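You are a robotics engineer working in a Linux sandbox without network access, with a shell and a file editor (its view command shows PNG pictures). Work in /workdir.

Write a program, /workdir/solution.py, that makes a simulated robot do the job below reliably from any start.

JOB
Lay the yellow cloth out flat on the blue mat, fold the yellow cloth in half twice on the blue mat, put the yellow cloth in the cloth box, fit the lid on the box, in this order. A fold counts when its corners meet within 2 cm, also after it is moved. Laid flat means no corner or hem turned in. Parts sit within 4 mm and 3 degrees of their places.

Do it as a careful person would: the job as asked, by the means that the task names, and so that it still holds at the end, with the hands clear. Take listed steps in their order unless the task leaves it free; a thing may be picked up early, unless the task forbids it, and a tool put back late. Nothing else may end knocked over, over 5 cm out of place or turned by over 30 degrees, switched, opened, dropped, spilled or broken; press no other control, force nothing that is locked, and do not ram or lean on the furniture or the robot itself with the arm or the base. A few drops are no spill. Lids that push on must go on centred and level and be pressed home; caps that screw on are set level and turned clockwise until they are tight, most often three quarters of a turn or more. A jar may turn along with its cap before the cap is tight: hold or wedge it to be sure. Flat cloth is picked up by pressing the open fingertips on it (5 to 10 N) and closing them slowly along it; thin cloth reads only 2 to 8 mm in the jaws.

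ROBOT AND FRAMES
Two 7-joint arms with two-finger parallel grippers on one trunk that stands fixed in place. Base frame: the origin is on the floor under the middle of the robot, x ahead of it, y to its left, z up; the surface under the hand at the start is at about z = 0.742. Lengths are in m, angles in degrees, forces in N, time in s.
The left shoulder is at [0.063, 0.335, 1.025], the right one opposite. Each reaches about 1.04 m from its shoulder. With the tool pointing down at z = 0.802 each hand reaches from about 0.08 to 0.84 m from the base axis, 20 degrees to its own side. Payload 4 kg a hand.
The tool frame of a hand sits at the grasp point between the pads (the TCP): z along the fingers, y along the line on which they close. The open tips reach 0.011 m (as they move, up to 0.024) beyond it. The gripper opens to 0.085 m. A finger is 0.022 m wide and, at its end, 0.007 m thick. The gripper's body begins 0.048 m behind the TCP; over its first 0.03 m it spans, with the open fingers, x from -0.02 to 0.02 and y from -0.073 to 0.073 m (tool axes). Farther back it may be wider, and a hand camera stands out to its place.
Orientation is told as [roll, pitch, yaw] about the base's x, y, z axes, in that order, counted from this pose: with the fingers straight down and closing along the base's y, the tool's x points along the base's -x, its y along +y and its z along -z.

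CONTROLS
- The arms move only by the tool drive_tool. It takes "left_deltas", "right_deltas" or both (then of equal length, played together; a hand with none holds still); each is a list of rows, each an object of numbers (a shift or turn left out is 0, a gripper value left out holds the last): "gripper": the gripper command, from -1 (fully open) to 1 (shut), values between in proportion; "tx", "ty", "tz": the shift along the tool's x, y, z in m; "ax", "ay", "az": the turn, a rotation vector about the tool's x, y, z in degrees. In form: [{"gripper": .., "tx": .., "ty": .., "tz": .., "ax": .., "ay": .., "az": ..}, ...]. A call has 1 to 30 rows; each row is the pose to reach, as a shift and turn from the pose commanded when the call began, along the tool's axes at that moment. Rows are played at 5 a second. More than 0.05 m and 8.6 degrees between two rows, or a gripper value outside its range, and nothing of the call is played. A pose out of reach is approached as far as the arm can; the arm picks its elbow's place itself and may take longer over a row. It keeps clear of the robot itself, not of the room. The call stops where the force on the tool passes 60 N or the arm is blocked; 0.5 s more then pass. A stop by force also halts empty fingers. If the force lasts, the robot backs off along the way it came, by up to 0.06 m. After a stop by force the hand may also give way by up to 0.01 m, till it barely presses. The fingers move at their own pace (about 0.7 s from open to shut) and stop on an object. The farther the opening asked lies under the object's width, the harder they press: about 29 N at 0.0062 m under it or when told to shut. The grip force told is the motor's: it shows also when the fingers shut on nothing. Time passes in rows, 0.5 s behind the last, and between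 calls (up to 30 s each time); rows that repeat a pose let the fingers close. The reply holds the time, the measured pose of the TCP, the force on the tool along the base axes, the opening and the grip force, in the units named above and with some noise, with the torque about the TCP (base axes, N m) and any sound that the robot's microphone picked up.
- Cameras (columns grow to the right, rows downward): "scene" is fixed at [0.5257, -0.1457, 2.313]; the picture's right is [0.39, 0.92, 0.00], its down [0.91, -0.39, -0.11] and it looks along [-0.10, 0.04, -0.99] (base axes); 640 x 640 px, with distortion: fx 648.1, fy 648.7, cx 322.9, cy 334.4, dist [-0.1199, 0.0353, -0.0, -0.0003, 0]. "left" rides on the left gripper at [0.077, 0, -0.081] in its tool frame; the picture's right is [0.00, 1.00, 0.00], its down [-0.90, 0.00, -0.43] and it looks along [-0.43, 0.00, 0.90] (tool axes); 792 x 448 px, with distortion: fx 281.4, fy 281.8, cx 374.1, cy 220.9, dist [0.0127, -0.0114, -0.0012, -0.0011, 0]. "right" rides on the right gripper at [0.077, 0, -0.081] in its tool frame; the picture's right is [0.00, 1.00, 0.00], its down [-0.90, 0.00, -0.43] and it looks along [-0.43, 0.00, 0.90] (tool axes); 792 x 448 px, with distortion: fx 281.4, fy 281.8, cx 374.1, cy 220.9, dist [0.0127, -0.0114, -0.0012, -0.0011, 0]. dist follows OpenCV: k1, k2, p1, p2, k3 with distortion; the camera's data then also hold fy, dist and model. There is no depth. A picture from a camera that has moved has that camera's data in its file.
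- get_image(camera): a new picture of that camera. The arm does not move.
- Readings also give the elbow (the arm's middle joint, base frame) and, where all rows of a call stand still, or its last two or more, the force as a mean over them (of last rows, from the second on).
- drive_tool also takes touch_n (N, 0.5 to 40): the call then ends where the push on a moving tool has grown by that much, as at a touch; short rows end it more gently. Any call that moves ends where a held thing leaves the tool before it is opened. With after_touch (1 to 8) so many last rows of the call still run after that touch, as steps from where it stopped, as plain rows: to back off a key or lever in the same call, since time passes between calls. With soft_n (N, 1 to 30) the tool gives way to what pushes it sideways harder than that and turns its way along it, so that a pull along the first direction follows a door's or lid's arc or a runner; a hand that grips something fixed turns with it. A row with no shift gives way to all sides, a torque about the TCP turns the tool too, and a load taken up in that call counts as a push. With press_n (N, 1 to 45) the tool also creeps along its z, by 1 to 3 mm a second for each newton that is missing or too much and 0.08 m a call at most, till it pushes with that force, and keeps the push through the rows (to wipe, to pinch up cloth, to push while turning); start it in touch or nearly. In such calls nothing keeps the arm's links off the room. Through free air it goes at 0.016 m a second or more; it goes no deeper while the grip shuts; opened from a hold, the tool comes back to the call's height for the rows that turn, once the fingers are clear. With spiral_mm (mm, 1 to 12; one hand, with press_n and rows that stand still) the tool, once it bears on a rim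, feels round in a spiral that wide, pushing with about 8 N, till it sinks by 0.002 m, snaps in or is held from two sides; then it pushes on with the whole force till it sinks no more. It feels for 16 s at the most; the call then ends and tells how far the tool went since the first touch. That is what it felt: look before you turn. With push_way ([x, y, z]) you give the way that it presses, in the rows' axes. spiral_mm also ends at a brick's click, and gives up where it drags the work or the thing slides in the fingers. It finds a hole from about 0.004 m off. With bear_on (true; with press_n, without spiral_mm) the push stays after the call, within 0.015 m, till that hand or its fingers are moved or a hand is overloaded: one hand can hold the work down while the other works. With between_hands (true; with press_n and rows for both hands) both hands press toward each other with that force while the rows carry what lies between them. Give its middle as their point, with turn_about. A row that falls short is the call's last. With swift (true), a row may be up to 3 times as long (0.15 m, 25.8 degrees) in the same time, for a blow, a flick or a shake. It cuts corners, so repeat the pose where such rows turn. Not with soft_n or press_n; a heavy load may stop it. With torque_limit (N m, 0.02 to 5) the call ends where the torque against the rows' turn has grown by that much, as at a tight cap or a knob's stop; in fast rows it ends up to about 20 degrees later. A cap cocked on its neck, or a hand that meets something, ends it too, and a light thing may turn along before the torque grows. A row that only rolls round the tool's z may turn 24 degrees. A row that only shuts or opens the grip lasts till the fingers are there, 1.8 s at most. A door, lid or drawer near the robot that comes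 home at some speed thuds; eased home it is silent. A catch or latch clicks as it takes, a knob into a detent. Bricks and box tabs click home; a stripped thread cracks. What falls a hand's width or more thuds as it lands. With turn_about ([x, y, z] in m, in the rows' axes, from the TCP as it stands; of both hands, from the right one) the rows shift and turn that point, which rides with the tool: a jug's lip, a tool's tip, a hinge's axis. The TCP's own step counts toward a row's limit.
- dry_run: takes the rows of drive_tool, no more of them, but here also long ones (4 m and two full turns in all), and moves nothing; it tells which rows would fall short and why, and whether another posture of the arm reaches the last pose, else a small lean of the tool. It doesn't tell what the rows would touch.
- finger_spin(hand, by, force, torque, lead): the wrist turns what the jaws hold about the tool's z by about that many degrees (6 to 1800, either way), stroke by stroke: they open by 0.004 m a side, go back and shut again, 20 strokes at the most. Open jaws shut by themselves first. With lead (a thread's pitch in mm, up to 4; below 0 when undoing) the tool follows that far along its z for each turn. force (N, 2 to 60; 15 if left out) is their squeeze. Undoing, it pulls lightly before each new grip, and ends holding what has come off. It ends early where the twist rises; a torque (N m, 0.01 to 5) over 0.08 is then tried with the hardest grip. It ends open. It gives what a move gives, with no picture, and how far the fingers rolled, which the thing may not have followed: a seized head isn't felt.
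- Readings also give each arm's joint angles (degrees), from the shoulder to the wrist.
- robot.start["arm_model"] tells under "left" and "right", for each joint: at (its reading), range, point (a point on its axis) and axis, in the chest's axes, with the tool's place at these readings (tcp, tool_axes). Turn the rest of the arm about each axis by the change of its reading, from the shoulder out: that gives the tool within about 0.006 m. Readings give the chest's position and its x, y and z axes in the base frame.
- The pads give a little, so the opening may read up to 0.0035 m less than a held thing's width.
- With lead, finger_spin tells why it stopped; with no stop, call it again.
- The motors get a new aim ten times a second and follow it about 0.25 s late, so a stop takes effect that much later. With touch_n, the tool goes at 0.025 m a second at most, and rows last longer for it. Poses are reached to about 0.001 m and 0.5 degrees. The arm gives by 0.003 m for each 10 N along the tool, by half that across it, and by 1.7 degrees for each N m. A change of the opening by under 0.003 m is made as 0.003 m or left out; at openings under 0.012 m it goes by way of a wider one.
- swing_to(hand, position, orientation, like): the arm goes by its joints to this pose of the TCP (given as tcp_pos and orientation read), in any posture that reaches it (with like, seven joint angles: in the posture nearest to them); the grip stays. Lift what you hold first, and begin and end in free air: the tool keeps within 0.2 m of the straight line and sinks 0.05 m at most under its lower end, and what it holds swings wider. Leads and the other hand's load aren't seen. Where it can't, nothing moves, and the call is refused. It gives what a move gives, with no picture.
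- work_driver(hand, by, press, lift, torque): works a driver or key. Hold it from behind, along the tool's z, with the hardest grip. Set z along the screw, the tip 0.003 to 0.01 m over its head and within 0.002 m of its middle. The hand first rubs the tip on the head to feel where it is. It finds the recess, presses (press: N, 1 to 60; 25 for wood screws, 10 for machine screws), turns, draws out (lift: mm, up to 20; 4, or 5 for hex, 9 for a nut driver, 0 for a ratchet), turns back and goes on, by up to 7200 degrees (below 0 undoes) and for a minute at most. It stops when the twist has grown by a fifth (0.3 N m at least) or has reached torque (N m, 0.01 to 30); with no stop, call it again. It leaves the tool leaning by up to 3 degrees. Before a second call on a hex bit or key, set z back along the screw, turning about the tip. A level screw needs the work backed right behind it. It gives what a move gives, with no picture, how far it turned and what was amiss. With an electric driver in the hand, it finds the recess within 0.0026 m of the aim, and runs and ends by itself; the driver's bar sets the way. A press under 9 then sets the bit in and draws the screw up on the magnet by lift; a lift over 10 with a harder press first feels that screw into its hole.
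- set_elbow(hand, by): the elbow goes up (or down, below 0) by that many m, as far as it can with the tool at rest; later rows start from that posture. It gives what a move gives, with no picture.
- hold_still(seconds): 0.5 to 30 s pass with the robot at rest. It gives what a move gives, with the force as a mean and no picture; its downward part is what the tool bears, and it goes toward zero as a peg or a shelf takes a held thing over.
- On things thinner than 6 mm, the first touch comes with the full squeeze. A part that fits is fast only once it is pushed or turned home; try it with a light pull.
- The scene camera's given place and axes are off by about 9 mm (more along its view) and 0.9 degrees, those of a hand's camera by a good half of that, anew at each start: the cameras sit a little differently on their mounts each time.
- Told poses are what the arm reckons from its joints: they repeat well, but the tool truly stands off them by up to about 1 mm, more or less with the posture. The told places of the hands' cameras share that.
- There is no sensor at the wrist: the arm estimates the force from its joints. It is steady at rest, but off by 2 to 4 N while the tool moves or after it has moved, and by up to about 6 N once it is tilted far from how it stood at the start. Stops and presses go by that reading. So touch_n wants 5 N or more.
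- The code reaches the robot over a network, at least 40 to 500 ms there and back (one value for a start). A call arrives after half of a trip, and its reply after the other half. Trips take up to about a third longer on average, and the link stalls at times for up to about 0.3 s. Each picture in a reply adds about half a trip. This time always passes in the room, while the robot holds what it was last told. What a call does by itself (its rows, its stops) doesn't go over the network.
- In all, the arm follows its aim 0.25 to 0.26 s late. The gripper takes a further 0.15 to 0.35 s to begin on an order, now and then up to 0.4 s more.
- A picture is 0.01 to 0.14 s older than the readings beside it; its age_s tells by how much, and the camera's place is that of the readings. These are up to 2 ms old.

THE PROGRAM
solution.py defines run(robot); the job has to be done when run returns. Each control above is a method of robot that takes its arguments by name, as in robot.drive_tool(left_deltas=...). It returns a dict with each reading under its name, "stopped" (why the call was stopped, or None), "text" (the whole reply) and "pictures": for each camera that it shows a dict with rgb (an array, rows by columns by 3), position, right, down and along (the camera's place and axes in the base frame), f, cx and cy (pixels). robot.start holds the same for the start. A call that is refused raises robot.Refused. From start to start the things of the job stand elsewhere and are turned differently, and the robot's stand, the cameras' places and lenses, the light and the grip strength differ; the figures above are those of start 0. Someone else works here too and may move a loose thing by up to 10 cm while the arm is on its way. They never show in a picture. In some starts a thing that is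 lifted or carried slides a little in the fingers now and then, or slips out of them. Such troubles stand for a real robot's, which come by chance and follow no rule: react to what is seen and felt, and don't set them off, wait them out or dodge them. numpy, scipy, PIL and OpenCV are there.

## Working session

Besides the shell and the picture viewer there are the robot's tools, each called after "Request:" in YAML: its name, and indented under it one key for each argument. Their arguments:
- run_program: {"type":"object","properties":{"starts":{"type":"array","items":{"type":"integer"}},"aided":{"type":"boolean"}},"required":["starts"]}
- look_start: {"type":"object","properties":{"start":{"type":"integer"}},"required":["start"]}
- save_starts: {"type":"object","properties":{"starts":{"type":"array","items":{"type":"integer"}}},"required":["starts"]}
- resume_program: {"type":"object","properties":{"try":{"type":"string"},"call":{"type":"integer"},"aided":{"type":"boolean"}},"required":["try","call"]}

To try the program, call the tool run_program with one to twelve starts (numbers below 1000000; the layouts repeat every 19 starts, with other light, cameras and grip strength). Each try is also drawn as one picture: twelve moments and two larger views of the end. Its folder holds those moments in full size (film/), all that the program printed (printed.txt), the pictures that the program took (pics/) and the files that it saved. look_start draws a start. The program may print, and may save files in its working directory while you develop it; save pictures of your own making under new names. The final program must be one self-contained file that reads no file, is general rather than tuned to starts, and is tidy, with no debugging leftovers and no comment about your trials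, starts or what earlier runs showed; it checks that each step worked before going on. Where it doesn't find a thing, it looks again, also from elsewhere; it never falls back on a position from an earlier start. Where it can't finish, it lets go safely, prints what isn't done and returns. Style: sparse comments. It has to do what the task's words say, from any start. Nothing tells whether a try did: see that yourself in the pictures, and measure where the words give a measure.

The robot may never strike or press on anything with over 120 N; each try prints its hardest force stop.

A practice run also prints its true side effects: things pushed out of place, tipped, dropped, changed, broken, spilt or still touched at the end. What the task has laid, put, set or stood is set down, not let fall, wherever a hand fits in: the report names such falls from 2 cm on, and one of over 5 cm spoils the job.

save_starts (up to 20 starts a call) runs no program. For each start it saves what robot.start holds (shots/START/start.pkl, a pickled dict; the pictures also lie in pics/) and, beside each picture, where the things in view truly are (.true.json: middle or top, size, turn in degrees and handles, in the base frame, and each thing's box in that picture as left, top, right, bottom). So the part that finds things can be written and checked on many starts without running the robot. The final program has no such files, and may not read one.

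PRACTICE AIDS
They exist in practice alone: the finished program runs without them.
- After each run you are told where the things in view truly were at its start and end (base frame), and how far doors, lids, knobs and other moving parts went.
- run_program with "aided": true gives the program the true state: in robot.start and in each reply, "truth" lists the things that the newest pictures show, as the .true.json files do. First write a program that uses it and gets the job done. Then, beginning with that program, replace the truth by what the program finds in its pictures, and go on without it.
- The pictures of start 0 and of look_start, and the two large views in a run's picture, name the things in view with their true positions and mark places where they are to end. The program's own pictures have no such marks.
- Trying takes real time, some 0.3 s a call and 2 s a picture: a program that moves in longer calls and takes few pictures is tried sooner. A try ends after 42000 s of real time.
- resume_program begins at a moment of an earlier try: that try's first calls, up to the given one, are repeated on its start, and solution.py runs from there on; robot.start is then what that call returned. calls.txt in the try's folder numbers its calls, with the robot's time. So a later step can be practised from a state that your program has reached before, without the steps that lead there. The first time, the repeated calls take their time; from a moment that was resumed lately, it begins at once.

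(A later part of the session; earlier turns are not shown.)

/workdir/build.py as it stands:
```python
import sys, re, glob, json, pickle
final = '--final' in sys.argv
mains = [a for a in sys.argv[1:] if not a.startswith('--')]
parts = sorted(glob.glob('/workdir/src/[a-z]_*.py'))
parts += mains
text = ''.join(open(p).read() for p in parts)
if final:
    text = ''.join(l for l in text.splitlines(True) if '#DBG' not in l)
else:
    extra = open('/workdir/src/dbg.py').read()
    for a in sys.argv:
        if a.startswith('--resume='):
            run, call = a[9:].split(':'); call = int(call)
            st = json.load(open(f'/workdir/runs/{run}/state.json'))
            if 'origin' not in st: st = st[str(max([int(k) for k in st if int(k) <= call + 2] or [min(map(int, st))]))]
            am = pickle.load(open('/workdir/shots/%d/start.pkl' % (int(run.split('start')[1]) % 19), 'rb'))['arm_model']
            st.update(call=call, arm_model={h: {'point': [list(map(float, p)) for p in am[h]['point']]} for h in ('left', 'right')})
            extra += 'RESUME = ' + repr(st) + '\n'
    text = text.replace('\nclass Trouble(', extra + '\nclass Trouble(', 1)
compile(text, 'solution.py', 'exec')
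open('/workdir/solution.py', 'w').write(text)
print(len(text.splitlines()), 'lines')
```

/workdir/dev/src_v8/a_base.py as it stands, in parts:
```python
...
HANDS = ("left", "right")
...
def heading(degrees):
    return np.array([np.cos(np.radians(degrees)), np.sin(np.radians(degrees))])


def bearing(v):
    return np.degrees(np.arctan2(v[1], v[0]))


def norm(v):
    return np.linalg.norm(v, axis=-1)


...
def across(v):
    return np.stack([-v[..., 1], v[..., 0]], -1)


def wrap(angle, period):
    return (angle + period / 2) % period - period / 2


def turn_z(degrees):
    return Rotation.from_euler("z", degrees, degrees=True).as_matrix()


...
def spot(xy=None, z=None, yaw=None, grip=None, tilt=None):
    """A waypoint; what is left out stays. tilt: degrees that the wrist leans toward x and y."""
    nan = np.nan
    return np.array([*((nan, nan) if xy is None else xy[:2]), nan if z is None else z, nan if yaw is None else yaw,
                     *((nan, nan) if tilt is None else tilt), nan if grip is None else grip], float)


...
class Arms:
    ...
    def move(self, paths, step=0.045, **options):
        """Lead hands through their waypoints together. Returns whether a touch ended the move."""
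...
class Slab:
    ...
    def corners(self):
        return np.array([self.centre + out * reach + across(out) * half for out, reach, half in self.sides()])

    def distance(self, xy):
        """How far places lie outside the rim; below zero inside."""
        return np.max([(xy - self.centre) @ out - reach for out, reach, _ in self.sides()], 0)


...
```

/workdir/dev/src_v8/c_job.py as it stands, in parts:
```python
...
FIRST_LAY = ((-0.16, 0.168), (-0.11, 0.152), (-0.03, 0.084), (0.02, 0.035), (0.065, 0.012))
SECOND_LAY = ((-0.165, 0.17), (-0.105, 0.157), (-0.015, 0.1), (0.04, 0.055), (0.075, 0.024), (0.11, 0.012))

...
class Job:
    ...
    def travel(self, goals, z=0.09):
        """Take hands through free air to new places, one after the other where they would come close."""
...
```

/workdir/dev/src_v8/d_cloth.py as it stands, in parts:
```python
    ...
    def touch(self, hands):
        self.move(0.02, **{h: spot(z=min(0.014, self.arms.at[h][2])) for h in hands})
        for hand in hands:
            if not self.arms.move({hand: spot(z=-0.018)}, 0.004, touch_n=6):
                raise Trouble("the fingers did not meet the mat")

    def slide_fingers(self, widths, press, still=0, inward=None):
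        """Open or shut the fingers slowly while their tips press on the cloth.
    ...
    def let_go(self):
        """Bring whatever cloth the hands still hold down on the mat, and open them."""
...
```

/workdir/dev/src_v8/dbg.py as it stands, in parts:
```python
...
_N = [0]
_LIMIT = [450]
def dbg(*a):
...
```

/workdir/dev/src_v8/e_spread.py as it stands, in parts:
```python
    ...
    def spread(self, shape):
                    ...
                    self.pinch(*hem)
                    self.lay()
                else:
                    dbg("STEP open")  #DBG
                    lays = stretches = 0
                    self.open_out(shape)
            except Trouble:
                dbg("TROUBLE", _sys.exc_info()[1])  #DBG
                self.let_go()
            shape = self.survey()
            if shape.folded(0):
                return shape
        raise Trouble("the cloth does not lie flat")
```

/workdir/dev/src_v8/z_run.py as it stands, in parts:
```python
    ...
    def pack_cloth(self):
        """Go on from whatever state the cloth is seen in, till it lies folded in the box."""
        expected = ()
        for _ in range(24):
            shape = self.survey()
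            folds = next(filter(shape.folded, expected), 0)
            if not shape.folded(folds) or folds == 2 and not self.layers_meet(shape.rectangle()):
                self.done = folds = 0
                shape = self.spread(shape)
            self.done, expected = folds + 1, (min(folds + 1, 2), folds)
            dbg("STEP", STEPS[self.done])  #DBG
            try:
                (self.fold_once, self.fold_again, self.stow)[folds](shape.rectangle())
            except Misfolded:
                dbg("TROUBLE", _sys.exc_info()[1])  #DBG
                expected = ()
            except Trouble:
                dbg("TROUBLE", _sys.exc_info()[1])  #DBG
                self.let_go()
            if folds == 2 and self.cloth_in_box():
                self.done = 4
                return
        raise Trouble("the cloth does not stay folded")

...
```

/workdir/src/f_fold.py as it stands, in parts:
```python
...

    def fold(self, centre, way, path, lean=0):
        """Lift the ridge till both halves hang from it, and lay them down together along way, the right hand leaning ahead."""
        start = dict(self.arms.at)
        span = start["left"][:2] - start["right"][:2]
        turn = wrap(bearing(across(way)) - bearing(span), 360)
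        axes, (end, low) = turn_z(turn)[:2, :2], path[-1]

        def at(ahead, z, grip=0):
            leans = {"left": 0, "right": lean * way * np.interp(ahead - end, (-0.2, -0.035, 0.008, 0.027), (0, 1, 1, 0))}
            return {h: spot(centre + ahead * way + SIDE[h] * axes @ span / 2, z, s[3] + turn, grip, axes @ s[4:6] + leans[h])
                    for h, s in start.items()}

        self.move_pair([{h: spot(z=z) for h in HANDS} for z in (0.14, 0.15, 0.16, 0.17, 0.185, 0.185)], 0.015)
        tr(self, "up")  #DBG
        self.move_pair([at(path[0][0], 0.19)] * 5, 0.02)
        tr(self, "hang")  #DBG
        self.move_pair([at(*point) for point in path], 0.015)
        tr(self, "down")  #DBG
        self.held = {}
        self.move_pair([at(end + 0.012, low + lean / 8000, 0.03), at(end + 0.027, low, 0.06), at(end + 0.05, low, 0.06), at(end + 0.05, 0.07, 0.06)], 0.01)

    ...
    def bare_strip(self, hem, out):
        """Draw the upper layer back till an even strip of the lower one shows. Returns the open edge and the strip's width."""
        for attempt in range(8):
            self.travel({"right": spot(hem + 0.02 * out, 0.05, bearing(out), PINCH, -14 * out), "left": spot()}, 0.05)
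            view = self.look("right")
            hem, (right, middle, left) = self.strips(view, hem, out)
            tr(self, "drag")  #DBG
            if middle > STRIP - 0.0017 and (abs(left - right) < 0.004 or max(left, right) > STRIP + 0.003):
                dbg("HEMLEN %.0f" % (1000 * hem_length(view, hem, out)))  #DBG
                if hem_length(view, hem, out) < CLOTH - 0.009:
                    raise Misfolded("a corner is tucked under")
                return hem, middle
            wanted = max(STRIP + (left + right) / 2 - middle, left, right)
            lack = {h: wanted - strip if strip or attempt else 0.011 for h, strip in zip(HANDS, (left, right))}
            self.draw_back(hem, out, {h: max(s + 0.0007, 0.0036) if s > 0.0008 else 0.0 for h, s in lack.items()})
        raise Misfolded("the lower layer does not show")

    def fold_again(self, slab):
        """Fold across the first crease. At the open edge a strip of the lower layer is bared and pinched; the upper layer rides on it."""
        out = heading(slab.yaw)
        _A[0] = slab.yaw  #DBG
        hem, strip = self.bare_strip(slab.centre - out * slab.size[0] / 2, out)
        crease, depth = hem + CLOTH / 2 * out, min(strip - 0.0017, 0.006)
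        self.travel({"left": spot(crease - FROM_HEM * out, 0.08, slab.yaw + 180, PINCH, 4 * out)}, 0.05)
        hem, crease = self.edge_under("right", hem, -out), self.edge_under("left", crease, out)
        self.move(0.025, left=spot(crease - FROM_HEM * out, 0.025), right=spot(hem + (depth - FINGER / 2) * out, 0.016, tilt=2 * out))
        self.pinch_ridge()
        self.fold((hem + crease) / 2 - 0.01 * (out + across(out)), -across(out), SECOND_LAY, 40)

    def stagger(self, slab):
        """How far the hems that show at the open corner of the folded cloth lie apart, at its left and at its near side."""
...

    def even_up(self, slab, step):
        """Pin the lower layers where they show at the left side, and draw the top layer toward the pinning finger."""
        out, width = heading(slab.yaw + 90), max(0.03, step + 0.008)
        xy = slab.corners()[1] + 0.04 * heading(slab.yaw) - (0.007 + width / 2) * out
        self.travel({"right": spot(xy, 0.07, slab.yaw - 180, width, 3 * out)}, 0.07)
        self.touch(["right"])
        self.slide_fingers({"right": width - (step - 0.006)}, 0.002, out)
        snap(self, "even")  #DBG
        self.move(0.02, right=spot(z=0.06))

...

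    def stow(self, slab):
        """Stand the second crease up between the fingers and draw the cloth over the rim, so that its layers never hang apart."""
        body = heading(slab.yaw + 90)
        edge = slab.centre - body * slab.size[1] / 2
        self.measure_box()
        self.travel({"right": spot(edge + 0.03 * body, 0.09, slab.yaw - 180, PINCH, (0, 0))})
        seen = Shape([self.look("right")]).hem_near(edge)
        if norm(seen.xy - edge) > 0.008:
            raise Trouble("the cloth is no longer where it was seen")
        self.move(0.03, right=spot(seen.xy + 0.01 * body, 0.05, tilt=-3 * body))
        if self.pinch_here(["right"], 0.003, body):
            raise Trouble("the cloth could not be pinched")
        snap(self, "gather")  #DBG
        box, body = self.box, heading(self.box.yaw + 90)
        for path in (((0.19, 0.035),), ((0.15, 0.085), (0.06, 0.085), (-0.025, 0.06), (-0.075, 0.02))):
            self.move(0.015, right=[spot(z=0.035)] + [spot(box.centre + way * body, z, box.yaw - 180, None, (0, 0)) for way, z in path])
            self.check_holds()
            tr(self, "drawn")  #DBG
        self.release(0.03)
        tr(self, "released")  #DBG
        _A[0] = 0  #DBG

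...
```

```bash
cd /workdir; python3 - <<'F'
import sys; sys.path.insert(0,'dev'); from ed import *
s=open(F).read()
i=s.index('    def even_up('); j=s.index('    def stow(')
s=s[:i]+'''    def even_up(self, slab, side, step):
        """Pin the lower layers where they show at this side, and draw the top layer toward the pinning finger."""
        out, width = heading(slab.yaw + 90 + 90 * side), max(0.03, step + 0.008)
        xy = slab.corners()[1] + 0.04 * heading(slab.yaw - 90 * side) - (0.007 + width / 2) * out
        self.travel({"right": spot(xy, 0.07, slab.yaw - 180 + 90 * side, width, 3 * out)}, 0.07)
        self.touch(["right"])
        self.slide_fingers({"right": width - (step - 0.006)}, 0.002, out)
        self.move(0.02, right=spot(z=0.06))

    def layers_meet(self, slab):
        """Whether the corners of the folded cloth meet, once a top layer that lies short is drawn up to the others."""
        for strokes_left in (2, 1, 0):
            steps = self.stagger(slab)
            if not strokes_left or not 0.0135 < steps.max() < 0.029 or abs(self.box.distance(slab.corners()[1])) < 0.018:
                return norm(steps) < 0.0175
            self.even_up(slab, steps.argmax(), steps.max())

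'''+s[j:]
open(F,'w').write(s)
sub(F,'''    def fold(self, centre, way, path, lean=0):
        """Lift the ridge till both halves hang from it, and lay them down together along way, the right hand leaning ahead."""
        start = dict(self.arms.at)
        span = start["left"][:2] - start["right"][:2]
        turn = wrap(bearing(across(way)) - bearing(span), 360)
        axes, (end, low) = turn_z(turn)[:2, :2], path[-1]

        def at(ahead, z, grip=0):
''','''    def fold(self, centre, way, path, lean=0, veer=0):
        """Lift the ridge till both halves hang from it, and lay them down together along way.

        On the way down the right hand leans ahead and the ridge veers, by so many degrees."""
        start, (end, low) = dict(self.arms.at), path[-1]
        span = start["left"][:2] - start["right"][:2]

        def at(ahead, z, grip=0):
            turn = wrap(bearing(across(way)) - bearing(span), 360) + np.interp(ahead, (path[1][0], end), (0, veer))
            axes = turn_z(turn)[:2, :2]
''')
sub(F,'SECOND_LAY, 40)','SECOND_LAY, 40, -12)')
sub(F,'CLOTH - 0.009:','CLOTH - 0.0105:')
sub(F,'''            lack = {h: wanted - strip if strip or attempt else 0.011 for h, strip in zip(HANDS, (left, right))}
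''','''            lack = {"left": wanted - left, "right": wanted - right}
''')
sub(F,'for attempt in range(8):','for _ in range(8):')
sub(C,'SECOND_LAY = ((-0.165, 0.17), (-0.105, 0.157), (-0.015, 0.1), (0.04, 0.055), (0.075, 0.024), (0.11, 0.012))','SECOND_LAY = ((-0.165, 0.168), (-0.08, 0.149), (-0.005, 0.1), (0.045, 0.055), (0.078, 0.024), (0.11, 0.012))')
F
sed -i 's/_LIMIT = \[450\]/_LIMIT = [300]/' src/dbg.py; python3 build.py; python3 dev/mock.py 2>&1 | tail -30 | cut -c1-200; cat dev/mock.py | head -60; grep -h "boxed" -A1 runs/089*/log.txt | grep boxed | cut -c1-60
```

```text
1626 lines
spread trouble the cloth does not lie flat 223
spread2 ok 31
fetch ok 9
f1 ok 14
f2 trouble the lower layer does not show 49
stow ok 15
w ok 7
# smoke test with a kinematic robot and drawn pictures of a flat polygon
import sys; sys.path.insert(0,'/workdir/dev')
import off; from off import *
import pickle, traceback
class Refused(Exception): pass
class Mock:
    Refused=Refused
    def __init__(s,n):
        s.start=pickle.load(open(f'/workdir/shots/{n}/start.pkl','rb')); s.r=dict(s.start); s.calls=0
    def pose(s,h): return np.array(s.r[h+'_tcp_pos'],float),Rotation.from_euler('xyz',s.r[h+'_orientation'],degrees=True).as_matrix()@DOWN
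    def put(s,h,p,R): s.r[h+'_tcp_pos']=p; s.r[h+'_orientation']=Rotation.from_matrix(R@DOWN).as_euler('xyz',degrees=True)
    def drive_tool(s,**k):
        s.calls+=1; s.r['stopped']=None; s.r['text']=''
        for h in HANDS:
            rows=k.get(h+'_deltas')
            if not rows: continue
            assert len(rows)<=30
            p,R=s.pose(h); lp,lR=p,R
            for row in rows:
                v=np.array([row.get(x,0) for x in ('tx','ty','tz','ax','ay','az')]); assert np.isfinite(v).all()
                q,Q=p+R@v[:3],R@Rotation.from_rotvec(v[3:],degrees=True).as_matrix()
                if norm(q-lp)>0.05 or Rotation.from_matrix(lR.T@Q).magnitude()>np.radians(8.6): raise Refused('row too long')
                lp,lR=q,Q; s.put(h,q,Q)
                if 'gripper' in row: s.r[h+'_grip_width']=max(0.004,(1-row['gripper'])/2*OPEN)
                if 'touch_n' in k and (q+TIP*Q[:,2])[2]<TABLE_Z: s.r['stopped']='as was asked'; break
        return dict(s.r)
    def hold_still(s,**k): return dict(s.r)
    def swing_to(s,hand,position,orientation,like): s.r[hand+'_tcp_pos']=position; s.r[hand+'_orientation']=orientation; return dict(s.r)
    def get_image(s,camera):
        p,R=s.pose(camera); pic=dict(s.start['pictures'][camera])
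        pic.update(position=p+R@[0.077,0,-0.081],right=R@[0,1,0],down=R@[-0.9026,0,-0.4305],along=R@[-0.4305,0,0.9026],dist=np.zeros(5))
        v=View(pic,s.job.frame,np.zeros(6)); u,w=np.meshgrid(np.arange(792),np.arange(448))
        xy=v.land(np.stack([(u-v.centre[0])/v.focal[0],(w-v.centre[1])/v.focal[1],u*0+1],-1),0)
        m=np.zeros((1400,1400),np.uint8); cv2.fillPoly(m,[np.int32(s.poly*1000+700)],1)
        ins=cv2.remap(m,np.float32(xy*1000+700),None,cv2.INTER_NEAREST)>0
        pic['rgb']=np.where(ins[...,None],[200,170,40],[40,70,130]); return {'pictures':{camera:pic}}
def job(n=1,run='031_start1'):
    r=Mock(n); j=Job(r); r.job=j; fr,s=state(run); j.frame.origin,j.frame.axes=fr.origin,fr.axes
    j.lid=Slab(LID_PARK,0,LID,0.01,0.01); j.box=Slab(*s['box'],BOX,0.002,BOX_HEIGHT); j.measure_box=lambda:None
    for h in HANDS: j.arms.swing_home(h)
    return r,j
if __name__=='__main__':
    sq=lambda c,yaw,size: Slab(c,yaw,size,0,0).corners()
    for name,poly,f in (('spread',sq((-0.03,0.03),10,0.33),lambda j:j.spread(j.survey())),('spread2',sq((-0.03,0.03),40,(0.15,0.3)),lambda j:j.open_out(j.survey())),
        ('fetch',sq((-0.05,-0.34),0,0.18),lambda j:j.fetch(j.survey())),('f1',sq((-0.03,0.03),3,0.35),lambda j:j.fold_once(j.survey().rectangle())),
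        ('f2',sq((-0.03,0.03),20,(0.178,0.35)),lambda j:j.fold_again(j.survey().rectangle())),('stow',sq((-0.03,0.03),20,0.178),lambda j:j.stow(j.survey().rectangle())),('w',sq((0,0),0,0.2),lambda j:j.withdraw())):
        r,j=job(); r.poly=poly
        try: f(j); print(name,'ok',r.calls)
        except Trouble as t: print(name,'trouble',t,r.calls); j.let_go()
        except Exception: print(name); traceback.print_exc()
[235] boxed cover 0.253 rect 0.186x0.176 yaw 0 misfit 0.009 
[258] boxed cover 0.261 rect 0.183x0.183 yaw 1 misfit 0.008 
[168] boxed cover 0.260 rect 0.180x0.184 yaw 0 misfit 0.011 
[219] boxed cover 0.256 rect 0.185x0.179 yaw 1 misfit 0.009 
[188] boxed cover 0.259 rect 0.184x0.182 yaw -6 misfit 0.010
[266] boxed cover 0.257 rect 0.183x0.182 yaw -2 misfit 0.008
[178] boxed cover 0.250 rect 0.183x0.180 yaw -2 misfit 0.011
[178] boxed cover 0.254 rect 0.182x0.180 yaw 1 misfit 0.007 
[178] boxed cover 0.268 rect 0.190x0.186 yaw 0 misfit 0.019 
[433] boxed cover 0.256 rect 0.184x0.181 yaw 1 misfit 0.008 
```

```bash
cd /workdir; python3 - <<'F'
import sys; sys.path.insert(0,'dev'); from ed import *
sub(Z,"self.done, expected = folds + 1, (min(folds + 1, 2), folds)","self.done, expected = folds + 1, (folds + 1,) if folds < 2 else ()")
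sub(Z,'''                self.let_go()
            if folds == 2''','''                expected += (folds,)
                self.let_go()
            if folds == 2''')
F
python3 build.py
```

```text
1627 lines
```

Request:
run_program:
  starts: [52,53,54,55,56,57,58,59,61,63,65,67]
  aided: true

```text
start 52: the program ran to its end; ended at 614 s after 300 calls; force stops 0; side effects: none; picture: runs/092_start52/film.png
truly, at the start (base frame, m): yellow cloth middle [0.558, -0.072, 0.765], its own corners [[0.532, -0.048, 0.742], [0.47, -0.13, 0.751], [0.571, -0.126, 0.759], [0.689, 0.025, 0.745]], 22% lying open; cloth box top [0.504, -0.388, 0.746], turned -89.0 degrees; box lid middle [0.577, 0.323, 0.761], turned -31.0 degrees; cloth box middle [0.504, -0.388, 0.764], turned -89.0 degrees
truly, at the end (base frame, m): yellow cloth middle [0.378, 0.001, 0.749], its own corners [[0.552, -0.095, 0.75], [0.37, 0.158, 0.747], [0.367, 0.163, 0.746], [0.367, -0.164, 0.748]], 45% lying open; blue mat top [0.543, -0.043, 0.742], turned -179.0 degrees; cloth box top [0.504, -0.388, 0.746], turned -89.0 degrees; box lid middle [0.453, 0.386, 0.761], turned 2.0 degrees; cloth box middle [0.504, -0.388, 0.764], turned -89.0 degrees
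  ^^^^^^^^^^^^^^^^^^^^^^^^^^^^^^^^
RuntimeError: call limit

start 53: the program ran to its end; ended at 577 s after 300 calls; force stops 0; side effects: none; picture: runs/092_start53/film.png
truly, at the start (base frame, m): yellow cloth middle [0.584, 0.149, 0.761], its own corners [[0.544, 0.167, 0.743], [0.504, 0.07, 0.75], [0.607, 0.08, 0.743], [0.63, 0.296, 0.753]], 30% lying open; blue mat top [0.592, 0.09, 0.742], turned -174.0 degrees; cloth box top [0.582, -0.257, 0.746], turned -84.0 degrees; box lid middle [0.589, 0.398, 0.761], turned 151.0 degrees; cloth box middle [0.582, -0.257, 0.764], turned -84.0 degrees
truly, at the end (base frame, m): yellow cloth middle [0.572, -0.252, 0.749], its own corners [[0.476, -0.19, 0.747], [0.477, -0.177, 0.747], [0.472, -0.181, 0.747], [0.477, -0.187, 0.753]], 26% lying open; blue mat top [0.592, 0.09, 0.742], turned -174.0 degrees; cloth box top [0.582, -0.257, 0.746], turned -84.0 degrees; box lid middle [0.518, 0.124, 0.761], turned -174.0 degrees; flanged steel tube middle [0.486, 0.734, 0.77], turned -84.0 degrees; short steel stub middle [0.407, 0.72, 0.758], turned -84.0 degrees; small copper blank middle [0.591, 0.727, 0.77], turned 6.0 degrees; flanged steel tube middle [0.409, 0.796, 0.77], turned -84.0 degrees; bronze bellows middle [0.488, 0.81, 0.777], turned -84.0 degrees; small copper blank middle [0.587, 0.771, 0.77], turned 6.0 degrees; large steel blank middle [0.582, 0.815, 0.777], turned 6.0 degrees
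  ^^^^^^^^^^^^^^^^^^^^^^^^^^^^^^^^
RuntimeError: call limit

start 54: the program ran to its end; ended at 472 s after 260 calls; force stops 0; side effects: none; picture: runs/092_start54/film.png
truly, at the start (base frame, m): yellow cloth middle [0.583, 0.064, 0.76], its own corners [[0.541, 0.092, 0.743], [0.497, -0.011, 0.768], [0.575, -0.011, 0.743], [0.711, 0.192, 0.743]], 31% lying open; blue mat top [0.609, 0.085, 0.742], turned -177.0 degrees; cloth box top [0.582, -0.261, 0.746], turned -87.0 degrees; box lid middle [0.606, 0.395, 0.761], turned 53.0 degrees; cloth box middle [0.582, -0.261, 0.764], turned -87.0 degrees
truly, at the end (base frame, m): yellow cloth middle [0.578, -0.253, 0.749], its own corners [[0.48, -0.175, 0.749], [0.489, -0.171, 0.747], [0.493, -0.176, 0.747], [0.482, -0.187, 0.749]], 26% lying open; blue mat top [0.609, 0.085, 0.742], turned -177.0 degrees; cloth box top [0.582, -0.261, 0.746], turned -87.0 degrees; box lid middle [0.582, -0.261, 0.799], turned 93.0 degrees; cloth box middle [0.582, -0.261, 0.764], turned -87.0 degrees; flanged steel tube middle [0.535, 0.733, 0.77], turned -87.0 degrees; short steel stub middle [0.455, 0.723, 0.758], turned -87.0 degrees; small copper blank middle [0.639, 0.721, 0.77], turned 3.0 degrees; flanged steel tube middle [0.461, 0.799, 0.77], turned -87.0 degrees; bronze bellows middle [0.54, 0.808, 0.777], turned -87.0 degrees; small copper blank middle [0.637, 0.765, 0.77], turned 3.0 degrees; large steel blank middle [0.634, 0.809, 0.777], turned 3.0 degrees

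start 55: the program ran to its end; ended at 557 s after 291 calls; force stops 0; side effects: none; picture: runs/092_start55/film.png
truly, at the start (base frame, m): yellow cloth middle [0.505, -0.055, 0.764], its own corners [[0.456, -0.028, 0.743], [0.415, -0.111, 0.744], [0.534, -0.126, 0.743], [0.62, 0.073, 0.772]], 22% lying open; blue mat top [0.529, -0.013, 0.742], turned -176.0 degrees; cloth box top [0.505, -0.36, 0.746], turned -86.0 degrees; box lid middle [0.519, 0.345, 0.761], turned -169.0 degrees; cloth box middle [0.505, -0.36, 0.764], turned -86.0 degrees
truly, at the end (base frame, m): yellow cloth middle [0.502, -0.357, 0.749], its own corners [[0.417, -0.278, 0.753], [0.418, -0.276, 0.749], [0.415, -0.274, 0.75], [0.417, -0.274, 0.751]], 25% lying open; blue mat top [0.529, -0.013, 0.742], turned -176.0 degrees; cloth box top [0.505, -0.36, 0.746], turned -86.0 degrees; box lid middle [0.504, -0.359, 0.799], turned -177.0 degrees; cloth box middle [0.505, -0.36, 0.764], turned -86.0 degrees; flanged steel tube middle [0.452, 0.634, 0.77], turned -86.0 degrees; short steel stub middle [0.373, 0.624, 0.758], turned -86.0 degrees; small copper blank middle [0.557, 0.623, 0.77], turned 4.0 degrees; flanged steel tube middle [0.378, 0.7, 0.77], turned -86.0 degrees; bronze bellows middle [0.458, 0.71, 0.777], turned -86.0 degrees; small copper blank middle [0.554, 0.667, 0.77], turned 4.0 degrees; large steel blank middle [0.551, 0.711, 0.777], turned 4.0 degrees

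start 56: the program crashed; ended at 588 s after 300 calls; force stops 0; side effects: none; picture: runs/092_start56/film.png
truly, at the start (base frame, m): yellow cloth middle [0.586, 0.094, 0.761], its own corners [[0.549, 0.105, 0.743], [0.524, 0.006, 0.754], [0.63, 0.02, 0.749], [0.628, 0.256, 0.746]], 23% lying open; blue mat top [0.596, 0.051, 0.742], turned -177.0 degrees; cloth box top [0.569, -0.296, 0.746], turned -87.0 degrees; box lid middle [0.553, 0.419, 0.761], turned -119.0 degrees; cloth box middle [0.569, -0.296, 0.764], turned -87.0 degrees
truly, at the end (base frame, m): yellow cloth middle [0.567, -0.317, 0.749], its own corners [[0.478, -0.24, 0.747], [0.478, -0.236, 0.747], [0.469, -0.246, 0.752], [0.483, -0.248, 0.765]], 25% lying open; blue mat top [0.596, 0.051, 0.742], turned -177.0 degrees; cloth box top [0.569, -0.296, 0.746], turned -87.0 degrees; box lid middle [0.569, -0.296, 0.799], turned -87.0 degrees; cloth box middle [0.569, -0.296, 0.764], turned -87.0 degrees; flanged steel tube middle [0.524, 0.699, 0.77], turned -87.0 degrees; short steel stub middle [0.444, 0.689, 0.758], turned -87.0 degrees; small copper blank middle [0.629, 0.686, 0.77], turned 3.0 degrees; flanged steel tube middle [0.45, 0.765, 0.77], turned -87.0 degrees; bronze bellows middle [0.53, 0.774, 0.777], turned -87.0 degrees; small copper blank middle [0.626, 0.73, 0.77], turned 3.0 degrees; large steel blank middle [0.624, 0.774, 0.777], turned 3.0 degrees
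Traceback (most recent call last):
  File "solution.py", line 1626, in run
    job.withdraw()
    ~~~~~~~~~~~~^^
  File "solution.py", line 1614, in withdraw
    step()
    ~~~~^^
  File "solution.py", line 1067, in let_go
    self.move(**{h: self.rise(h, 0.07)})
    ~~~~~~~~~^^^^^^^^^^^^^^^^^^^^^^^^^^^
  File "solution.py", line 810, in move
    self.arms.move(paths, step)
    ~~~~~~~~~~~~~~^^^^^^^^^^^^^
  File "solution.py", line 326, in move
    stopped, played = self.play({h: [row[h] for row in rows[:30]] for h in paths}, options), 30
                      ~~~~~~~~~^^^^^^^^^^^^^^^^^^^^^^^^^^^^^^^^^^^^^^^^^^^^^^^^^^^^^^^^^^^^
  File "solution.py", line 367, in play
    self.reply = self.robot.drive_tool(**rows, **options)
                 ~~~~~~~~~~~~~~~~~~~~~^^^^^^^^^^^^^^^^^^^
  File "solution.py", line 75, in call
    if _N[0] > _LIMIT[0]: raise RuntimeError("call limit")
                          ^^^^^^^^^^^^^^^^^^^^^^^^^^^^^^^^
RuntimeError: call limit

start 57: the program ran to its end; ended at 686 s after 300 calls; force stops 0; side effects: cloth box lid is still touched; picture: runs/092_start57/film.png
truly, at the start (base frame, m): yellow cloth middle [0.453, -0.203, 0.761], its own corners [[0.423, -0.176, 0.743], [0.344, -0.227, 0.75], [0.434, -0.273, 0.743], [0.575, -0.105, 0.743]], 25% lying open; blue mat top [0.453, -0.121, 0.742], turned 178.0 degrees; cloth box top [0.396, -0.464, 0.746], turned -92.0 degrees; box lid middle [0.485, 0.258, 0.761], turned -78.0 degrees; cloth box middle [0.396, -0.464, 0.764], turned -92.0 degrees
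truly, at the end (base frame, m): yellow cloth middle [0.398, -0.462, 0.749], its own corners [[0.327, -0.363, 0.747], [0.334, -0.384, 0.748], [0.326, -0.375, 0.752], [0.332, -0.362, 0.75]], 26% lying open; blue mat top [0.453, -0.121, 0.742], turned 178.0 degrees; cloth box top [0.396, -0.464, 0.746], turned -92.0 degrees; box lid middle [0.388, -0.164, 0.772], turned -92.0 degrees; cloth box middle [0.396, -0.464, 0.764], turned -92.0 degrees; flanged steel tube middle [0.437, 0.53, 0.77], turned -92.0 degrees; short steel stub middle [0.357, 0.528, 0.758], turned -92.0 degrees; small copper blank middle [0.54, 0.509, 0.77], turned -2.0 degrees; flanged steel tube middle [0.369, 0.603, 0.77], turned -92.0 degrees; small copper blank middle [0.541, 0.553, 0.77], turned -2.0 degrees; bronze bellows middle [0.449, 0.605, 0.777], turned -92.0 degrees; large steel blank middle [0.543, 0.597, 0.777], turned -2.0 degrees
  ^^^^^^^^^^^^^^^^^^^^^^^^^^^^^^^^
RuntimeError: call limit

start 58: the program ran to its end; ended at 462 s after 257 calls; force stops 0; side effects: none; picture: runs/092_start58/film.png
truly, at the start (base frame, m): yellow cloth middle [0.502, -0.035, 0.761], its own corners [[0.467, -0.007, 0.743], [0.407, -0.075, 0.745], [0.493, -0.112, 0.743], [0.623, 0.081, 0.743]], 27% lying open; blue mat top [0.556, -0.048, 0.742], turned -174.0 degrees; cloth box top [0.543, -0.396, 0.746], turned -84.0 degrees; box lid middle [0.572, 0.291, 0.761], turned 13.0 degrees; cloth box middle [0.543, -0.396, 0.764], turned -84.0 degrees
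truly, at the end (base frame, m): yellow cloth middle [0.543, -0.385, 0.749], its own corners [[0.448, -0.312, 0.752], [0.457, -0.305, 0.747], [0.458, -0.299, 0.747], [0.456, -0.3, 0.749]], 26% lying open; blue mat top [0.556, -0.048, 0.742], turned -174.0 degrees; cloth box top [0.543, -0.396, 0.746], turned -84.0 degrees; box lid middle [0.545, -0.395, 0.799], turned 6.0 degrees; cloth box middle [0.543, -0.396, 0.764], turned -84.0 degrees; flanged steel tube middle [0.456, 0.596, 0.77], turned -84.0 degrees; short steel stub middle [0.377, 0.583, 0.758], turned -84.0 degrees; small copper blank middle [0.561, 0.588, 0.77], turned 6.0 degrees; flanged steel tube middle [0.379, 0.659, 0.77], turned -84.0 degrees; bronze bellows middle [0.459, 0.672, 0.777], turned -84.0 degrees; small copper blank middle [0.557, 0.632, 0.77], turned 6.0 degrees; large steel blank middle [0.552, 0.676, 0.777], turned 6.0 degrees

start 59: the program ran to its end; ended at 632 s after 300 calls; force stops 0; side effects: viewport cloth is still touched; picture: runs/092_start59/film.png
truly, at the start (base frame, m): yellow cloth middle [0.472, -0.063, 0.759], its own corners [[0.447, -0.051, 0.743], [0.395, -0.132, 0.749], [0.512, -0.124, 0.743], [0.536, 0.07, 0.743]], 26% lying open; blue mat top [0.538, -0.014, 0.742], turned 179.0 degrees; cloth box top [0.487, -0.358, 0.746], turned -91.0 degrees; box lid middle [0.523, 0.3, 0.761], turned -30.0 degrees; cloth box middle [0.487, -0.358, 0.764], turned -91.0 degrees
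truly, at the end (base frame, m): yellow cloth middle [0.495, 0.033, 0.743], its own corners [[0.67, -0.146, 0.743], [0.316, -0.143, 0.743], [0.32, 0.21, 0.743], [0.676, 0.211, 0.748]], 100% lying open; blue mat top [0.538, -0.014, 0.742], turned 179.0 degrees; cloth box top [0.487, -0.358, 0.746], turned -91.0 degrees; box lid middle [0.464, 0.418, 0.761], turned -1.0 degrees; cloth box middle [0.487, -0.358, 0.764], turned -91.0 degrees; small copper blank middle [0.615, 0.618, 0.77], turned -1.0 degrees; red gauge plug middle [1.061, 0.062, 0.749], turned 179.0 degrees; red gauge lead middle [1.085, 0.23, 0.745]
  ^^^^^^^^^^^^^^^^^^^^^^^^^^^^^^^^
RuntimeError: call limit

start 61: the program ran to its end; ended at 625 s after 300 calls; force stops 0; side effects: viewport cloth is still touched; picture: runs/092_start61/film.png
truly, at the start (base frame, m): yellow cloth middle [0.494, -0.106, 0.762], its own corners [[0.462, -0.06, 0.744], [0.386, -0.131, 0.75], [0.467, -0.173, 0.743], [0.639, -0.022, 0.743]], 27% lying open; blue mat top [0.572, -0.089, 0.742], turned 177.0 degrees; cloth box top [0.509, -0.431, 0.746], turned -93.0 degrees; box lid middle [0.579, 0.255, 0.761], turned 173.0 degrees; cloth box middle [0.509, -0.431, 0.764], turned -93.0 degrees
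truly, at the end (base frame, m): yellow cloth middle [0.521, -0.016, 0.75], its own corners [[0.707, 0.055, 0.743], [0.48, 0.088, 0.762], [0.407, -0.144, 0.75], [0.641, -0.133, 0.744]], 56% lying open; blue mat top [0.572, -0.089, 0.742], turned 177.0 degrees; cloth box top [0.509, -0.431, 0.746], turned -93.0 degrees; box lid middle [0.513, 0.344, 0.761], turned 177.0 degrees; cloth box middle [0.509, -0.431, 0.764], turned -93.0 degrees; green gauge plug middle [1.024, -0.197, 0.749], turned -3.0 degrees
  ^^^^^^^^^^^^^^^^^^^^^^^^^^^^^^^^
RuntimeError: call limit

start 63: the program ran to its end; ended at 566 s after 278 calls; force stops 0; side effects: none; picture: runs/092_start63/film.png
truly, at the start (base frame, m): yellow cloth middle [0.549, 0.107, 0.761], its own corners [[0.512, 0.133, 0.742], [0.448, 0.062, 0.752], [0.546, 0.023, 0.743], [0.656, 0.195, 0.743]], 29% lying open; blue mat top [0.567, 0.136, 0.742], turned -173.0 degrees; cloth box top [0.56, -0.212, 0.746], turned -83.0 degrees; box lid middle [0.563, 0.466, 0.761], turned 149.0 degrees; cloth box middle [0.56, -0.212, 0.764], turned -83.0 degrees; short steel stub middle [0.378, 0.765, 0.758], turned -83.0 degrees; flanged steel tube middle [0.457, 0.779, 0.77], turned -83.0 degrees; flanged steel tube middle [0.379, 0.84, 0.77], turned -83.0 degrees; bronze bellows middle [0.458, 0.854, 0.777], turned -83.0 degrees; bronze bellows middle [0.366, 0.914, 0.777], turned -83.0 degrees; small copper blank middle [0.562, 0.772, 0.77], turned 7.0 degrees; small copper blank middle [0.557, 0.816, 0.77], turned 7.0 degrees; flanged steel tube middle [0.445, 0.928, 0.77], turned -83.0 degrees; large steel blank middle [0.552, 0.86, 0.777], turned 6.0 degrees; large steel blank middle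 [0.547, 0.904, 0.777], turned 6.0 degrees; blank holder middle [0.553, 0.86, 0.754], turned -83.0 degrees
truly, at the end (base frame, m): yellow cloth middle [0.559, -0.224, 0.749], its own corners [[0.466, -0.148, 0.748], [0.464, -0.147, 0.749], [0.466, -0.151, 0.75], [0.469, -0.15, 0.747]], 25% lying open; blue mat top [0.567, 0.136, 0.742], turned -173.0 degrees; cloth box top [0.56, -0.212, 0.746], turned -83.0 degrees; box lid middle [0.561, -0.211, 0.799], turned -174.0 degrees; cloth box middle [0.56, -0.212, 0.764], turned -83.0 degrees; flanged steel tube middle [0.457, 0.779, 0.77], turned -83.0 degrees; short steel stub middle [0.378, 0.765, 0.758], turned -83.0 degrees; small copper blank middle [0.562, 0.772, 0.77], turned 7.0 degrees; flanged steel tube middle [0.379, 0.84, 0.77], turned -83.0 degrees; bronze bellows middle [0.458, 0.854, 0.777], turned -83.0 degrees; small copper blank middle [0.557, 0.816, 0.77], turned 7.0 degrees; large steel blank middle [0.552, 0.86, 0.777], turned 6.0 degrees

start 65: the program ran to its end; ended at 673 s after 300 calls; force stops 0; side effects: none; picture: runs/092_start65/film.png
truly, at the start (base frame, m): yellow cloth middle [0.378, -0.008, 0.762], its own corners [[0.351, 0.022, 0.742], [0.291, -0.063, 0.745], [0.365, -0.087, 0.743], [0.484, 0.103, 0.743]], 26% lying open; blue mat top [0.446, 0.025, 0.742], turned -177.0 degrees; cloth box top [0.419, -0.322, 0.746], turned -87.0 degrees; box lid middle [0.429, 0.371, 0.761], turned -14.0 degrees; cloth box middle [0.419, -0.322, 0.764], turned -87.0 degrees
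truly, at the end (base frame, m): yellow cloth middle [0.279, 0.062, 0.753], its own corners [[0.291, 0.24, 0.748], [0.257, -0.102, 0.769], [0.436, -0.079, 0.743], [0.318, 0.068, 0.76]], 30% lying open; blue mat top [0.446, 0.025, 0.742], turned -177.0 degrees; cloth box top [0.419, -0.322, 0.746], turned -87.0 degrees; box lid middle [0.343, 0.45, 0.761], turned 3.0 degrees; cloth box middle [0.419, -0.322, 0.764], turned -87.0 degrees
  ^^^^^^^^^^^^^^^^^^^^^^^^^^^^^^^^
RuntimeError: call limit

start 67: the program ran to its end; ended at 530 s after 251 calls; force stops 0; side effects: none; picture: runs/092_start67/film.png
truly, at the start (base frame, m): yellow cloth middle [0.454, 0.008, 0.759], its own corners [[0.424, 0.048, 0.742], [0.358, -0.033, 0.751], [0.498, -0.059, 0.747], [0.517, 0.138, 0.746]], 31% lying open; blue mat top [0.461, -0.048, 0.742], turned -176.0 degrees; cloth box top [0.436, -0.394, 0.746], turned -86.0 degrees; box lid middle [0.404, 0.31, 0.761], turned -125.0 degrees; cloth box middle [0.436, -0.394, 0.764], turned -86.0 degrees
truly, at the end (base frame, m): yellow cloth middle [0.435, -0.384, 0.749], its own corners [[0.344, -0.312, 0.755], [0.354, -0.305, 0.747], [0.352, -0.294, 0.747], [0.352, -0.295, 0.749]], 27% lying open; blue mat top [0.461, -0.048, 0.742], turned -176.0 degrees; cloth box top [0.436, -0.394, 0.746], turned -86.0 degrees; box lid middle [0.434, -0.397, 0.799], turned -86.0 degrees; cloth box middle [0.436, -0.394, 0.764], turned -86.0 degrees; flanged steel tube middle [0.384, 0.6, 0.77], turned -86.0 degrees; short steel stub middle [0.304, 0.59, 0.758], turned -86.0 degrees; small copper blank middle [0.488, 0.588, 0.77], turned 4.0 degrees; flanged steel tube middle [0.309, 0.665, 0.77], turned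 -86.0 degrees; small copper blank middle [0.486, 0.632, 0.77], turned 4.0 degrees; large steel blank middle [0.483, 0.676, 0.777], turned 4.0 degrees
```

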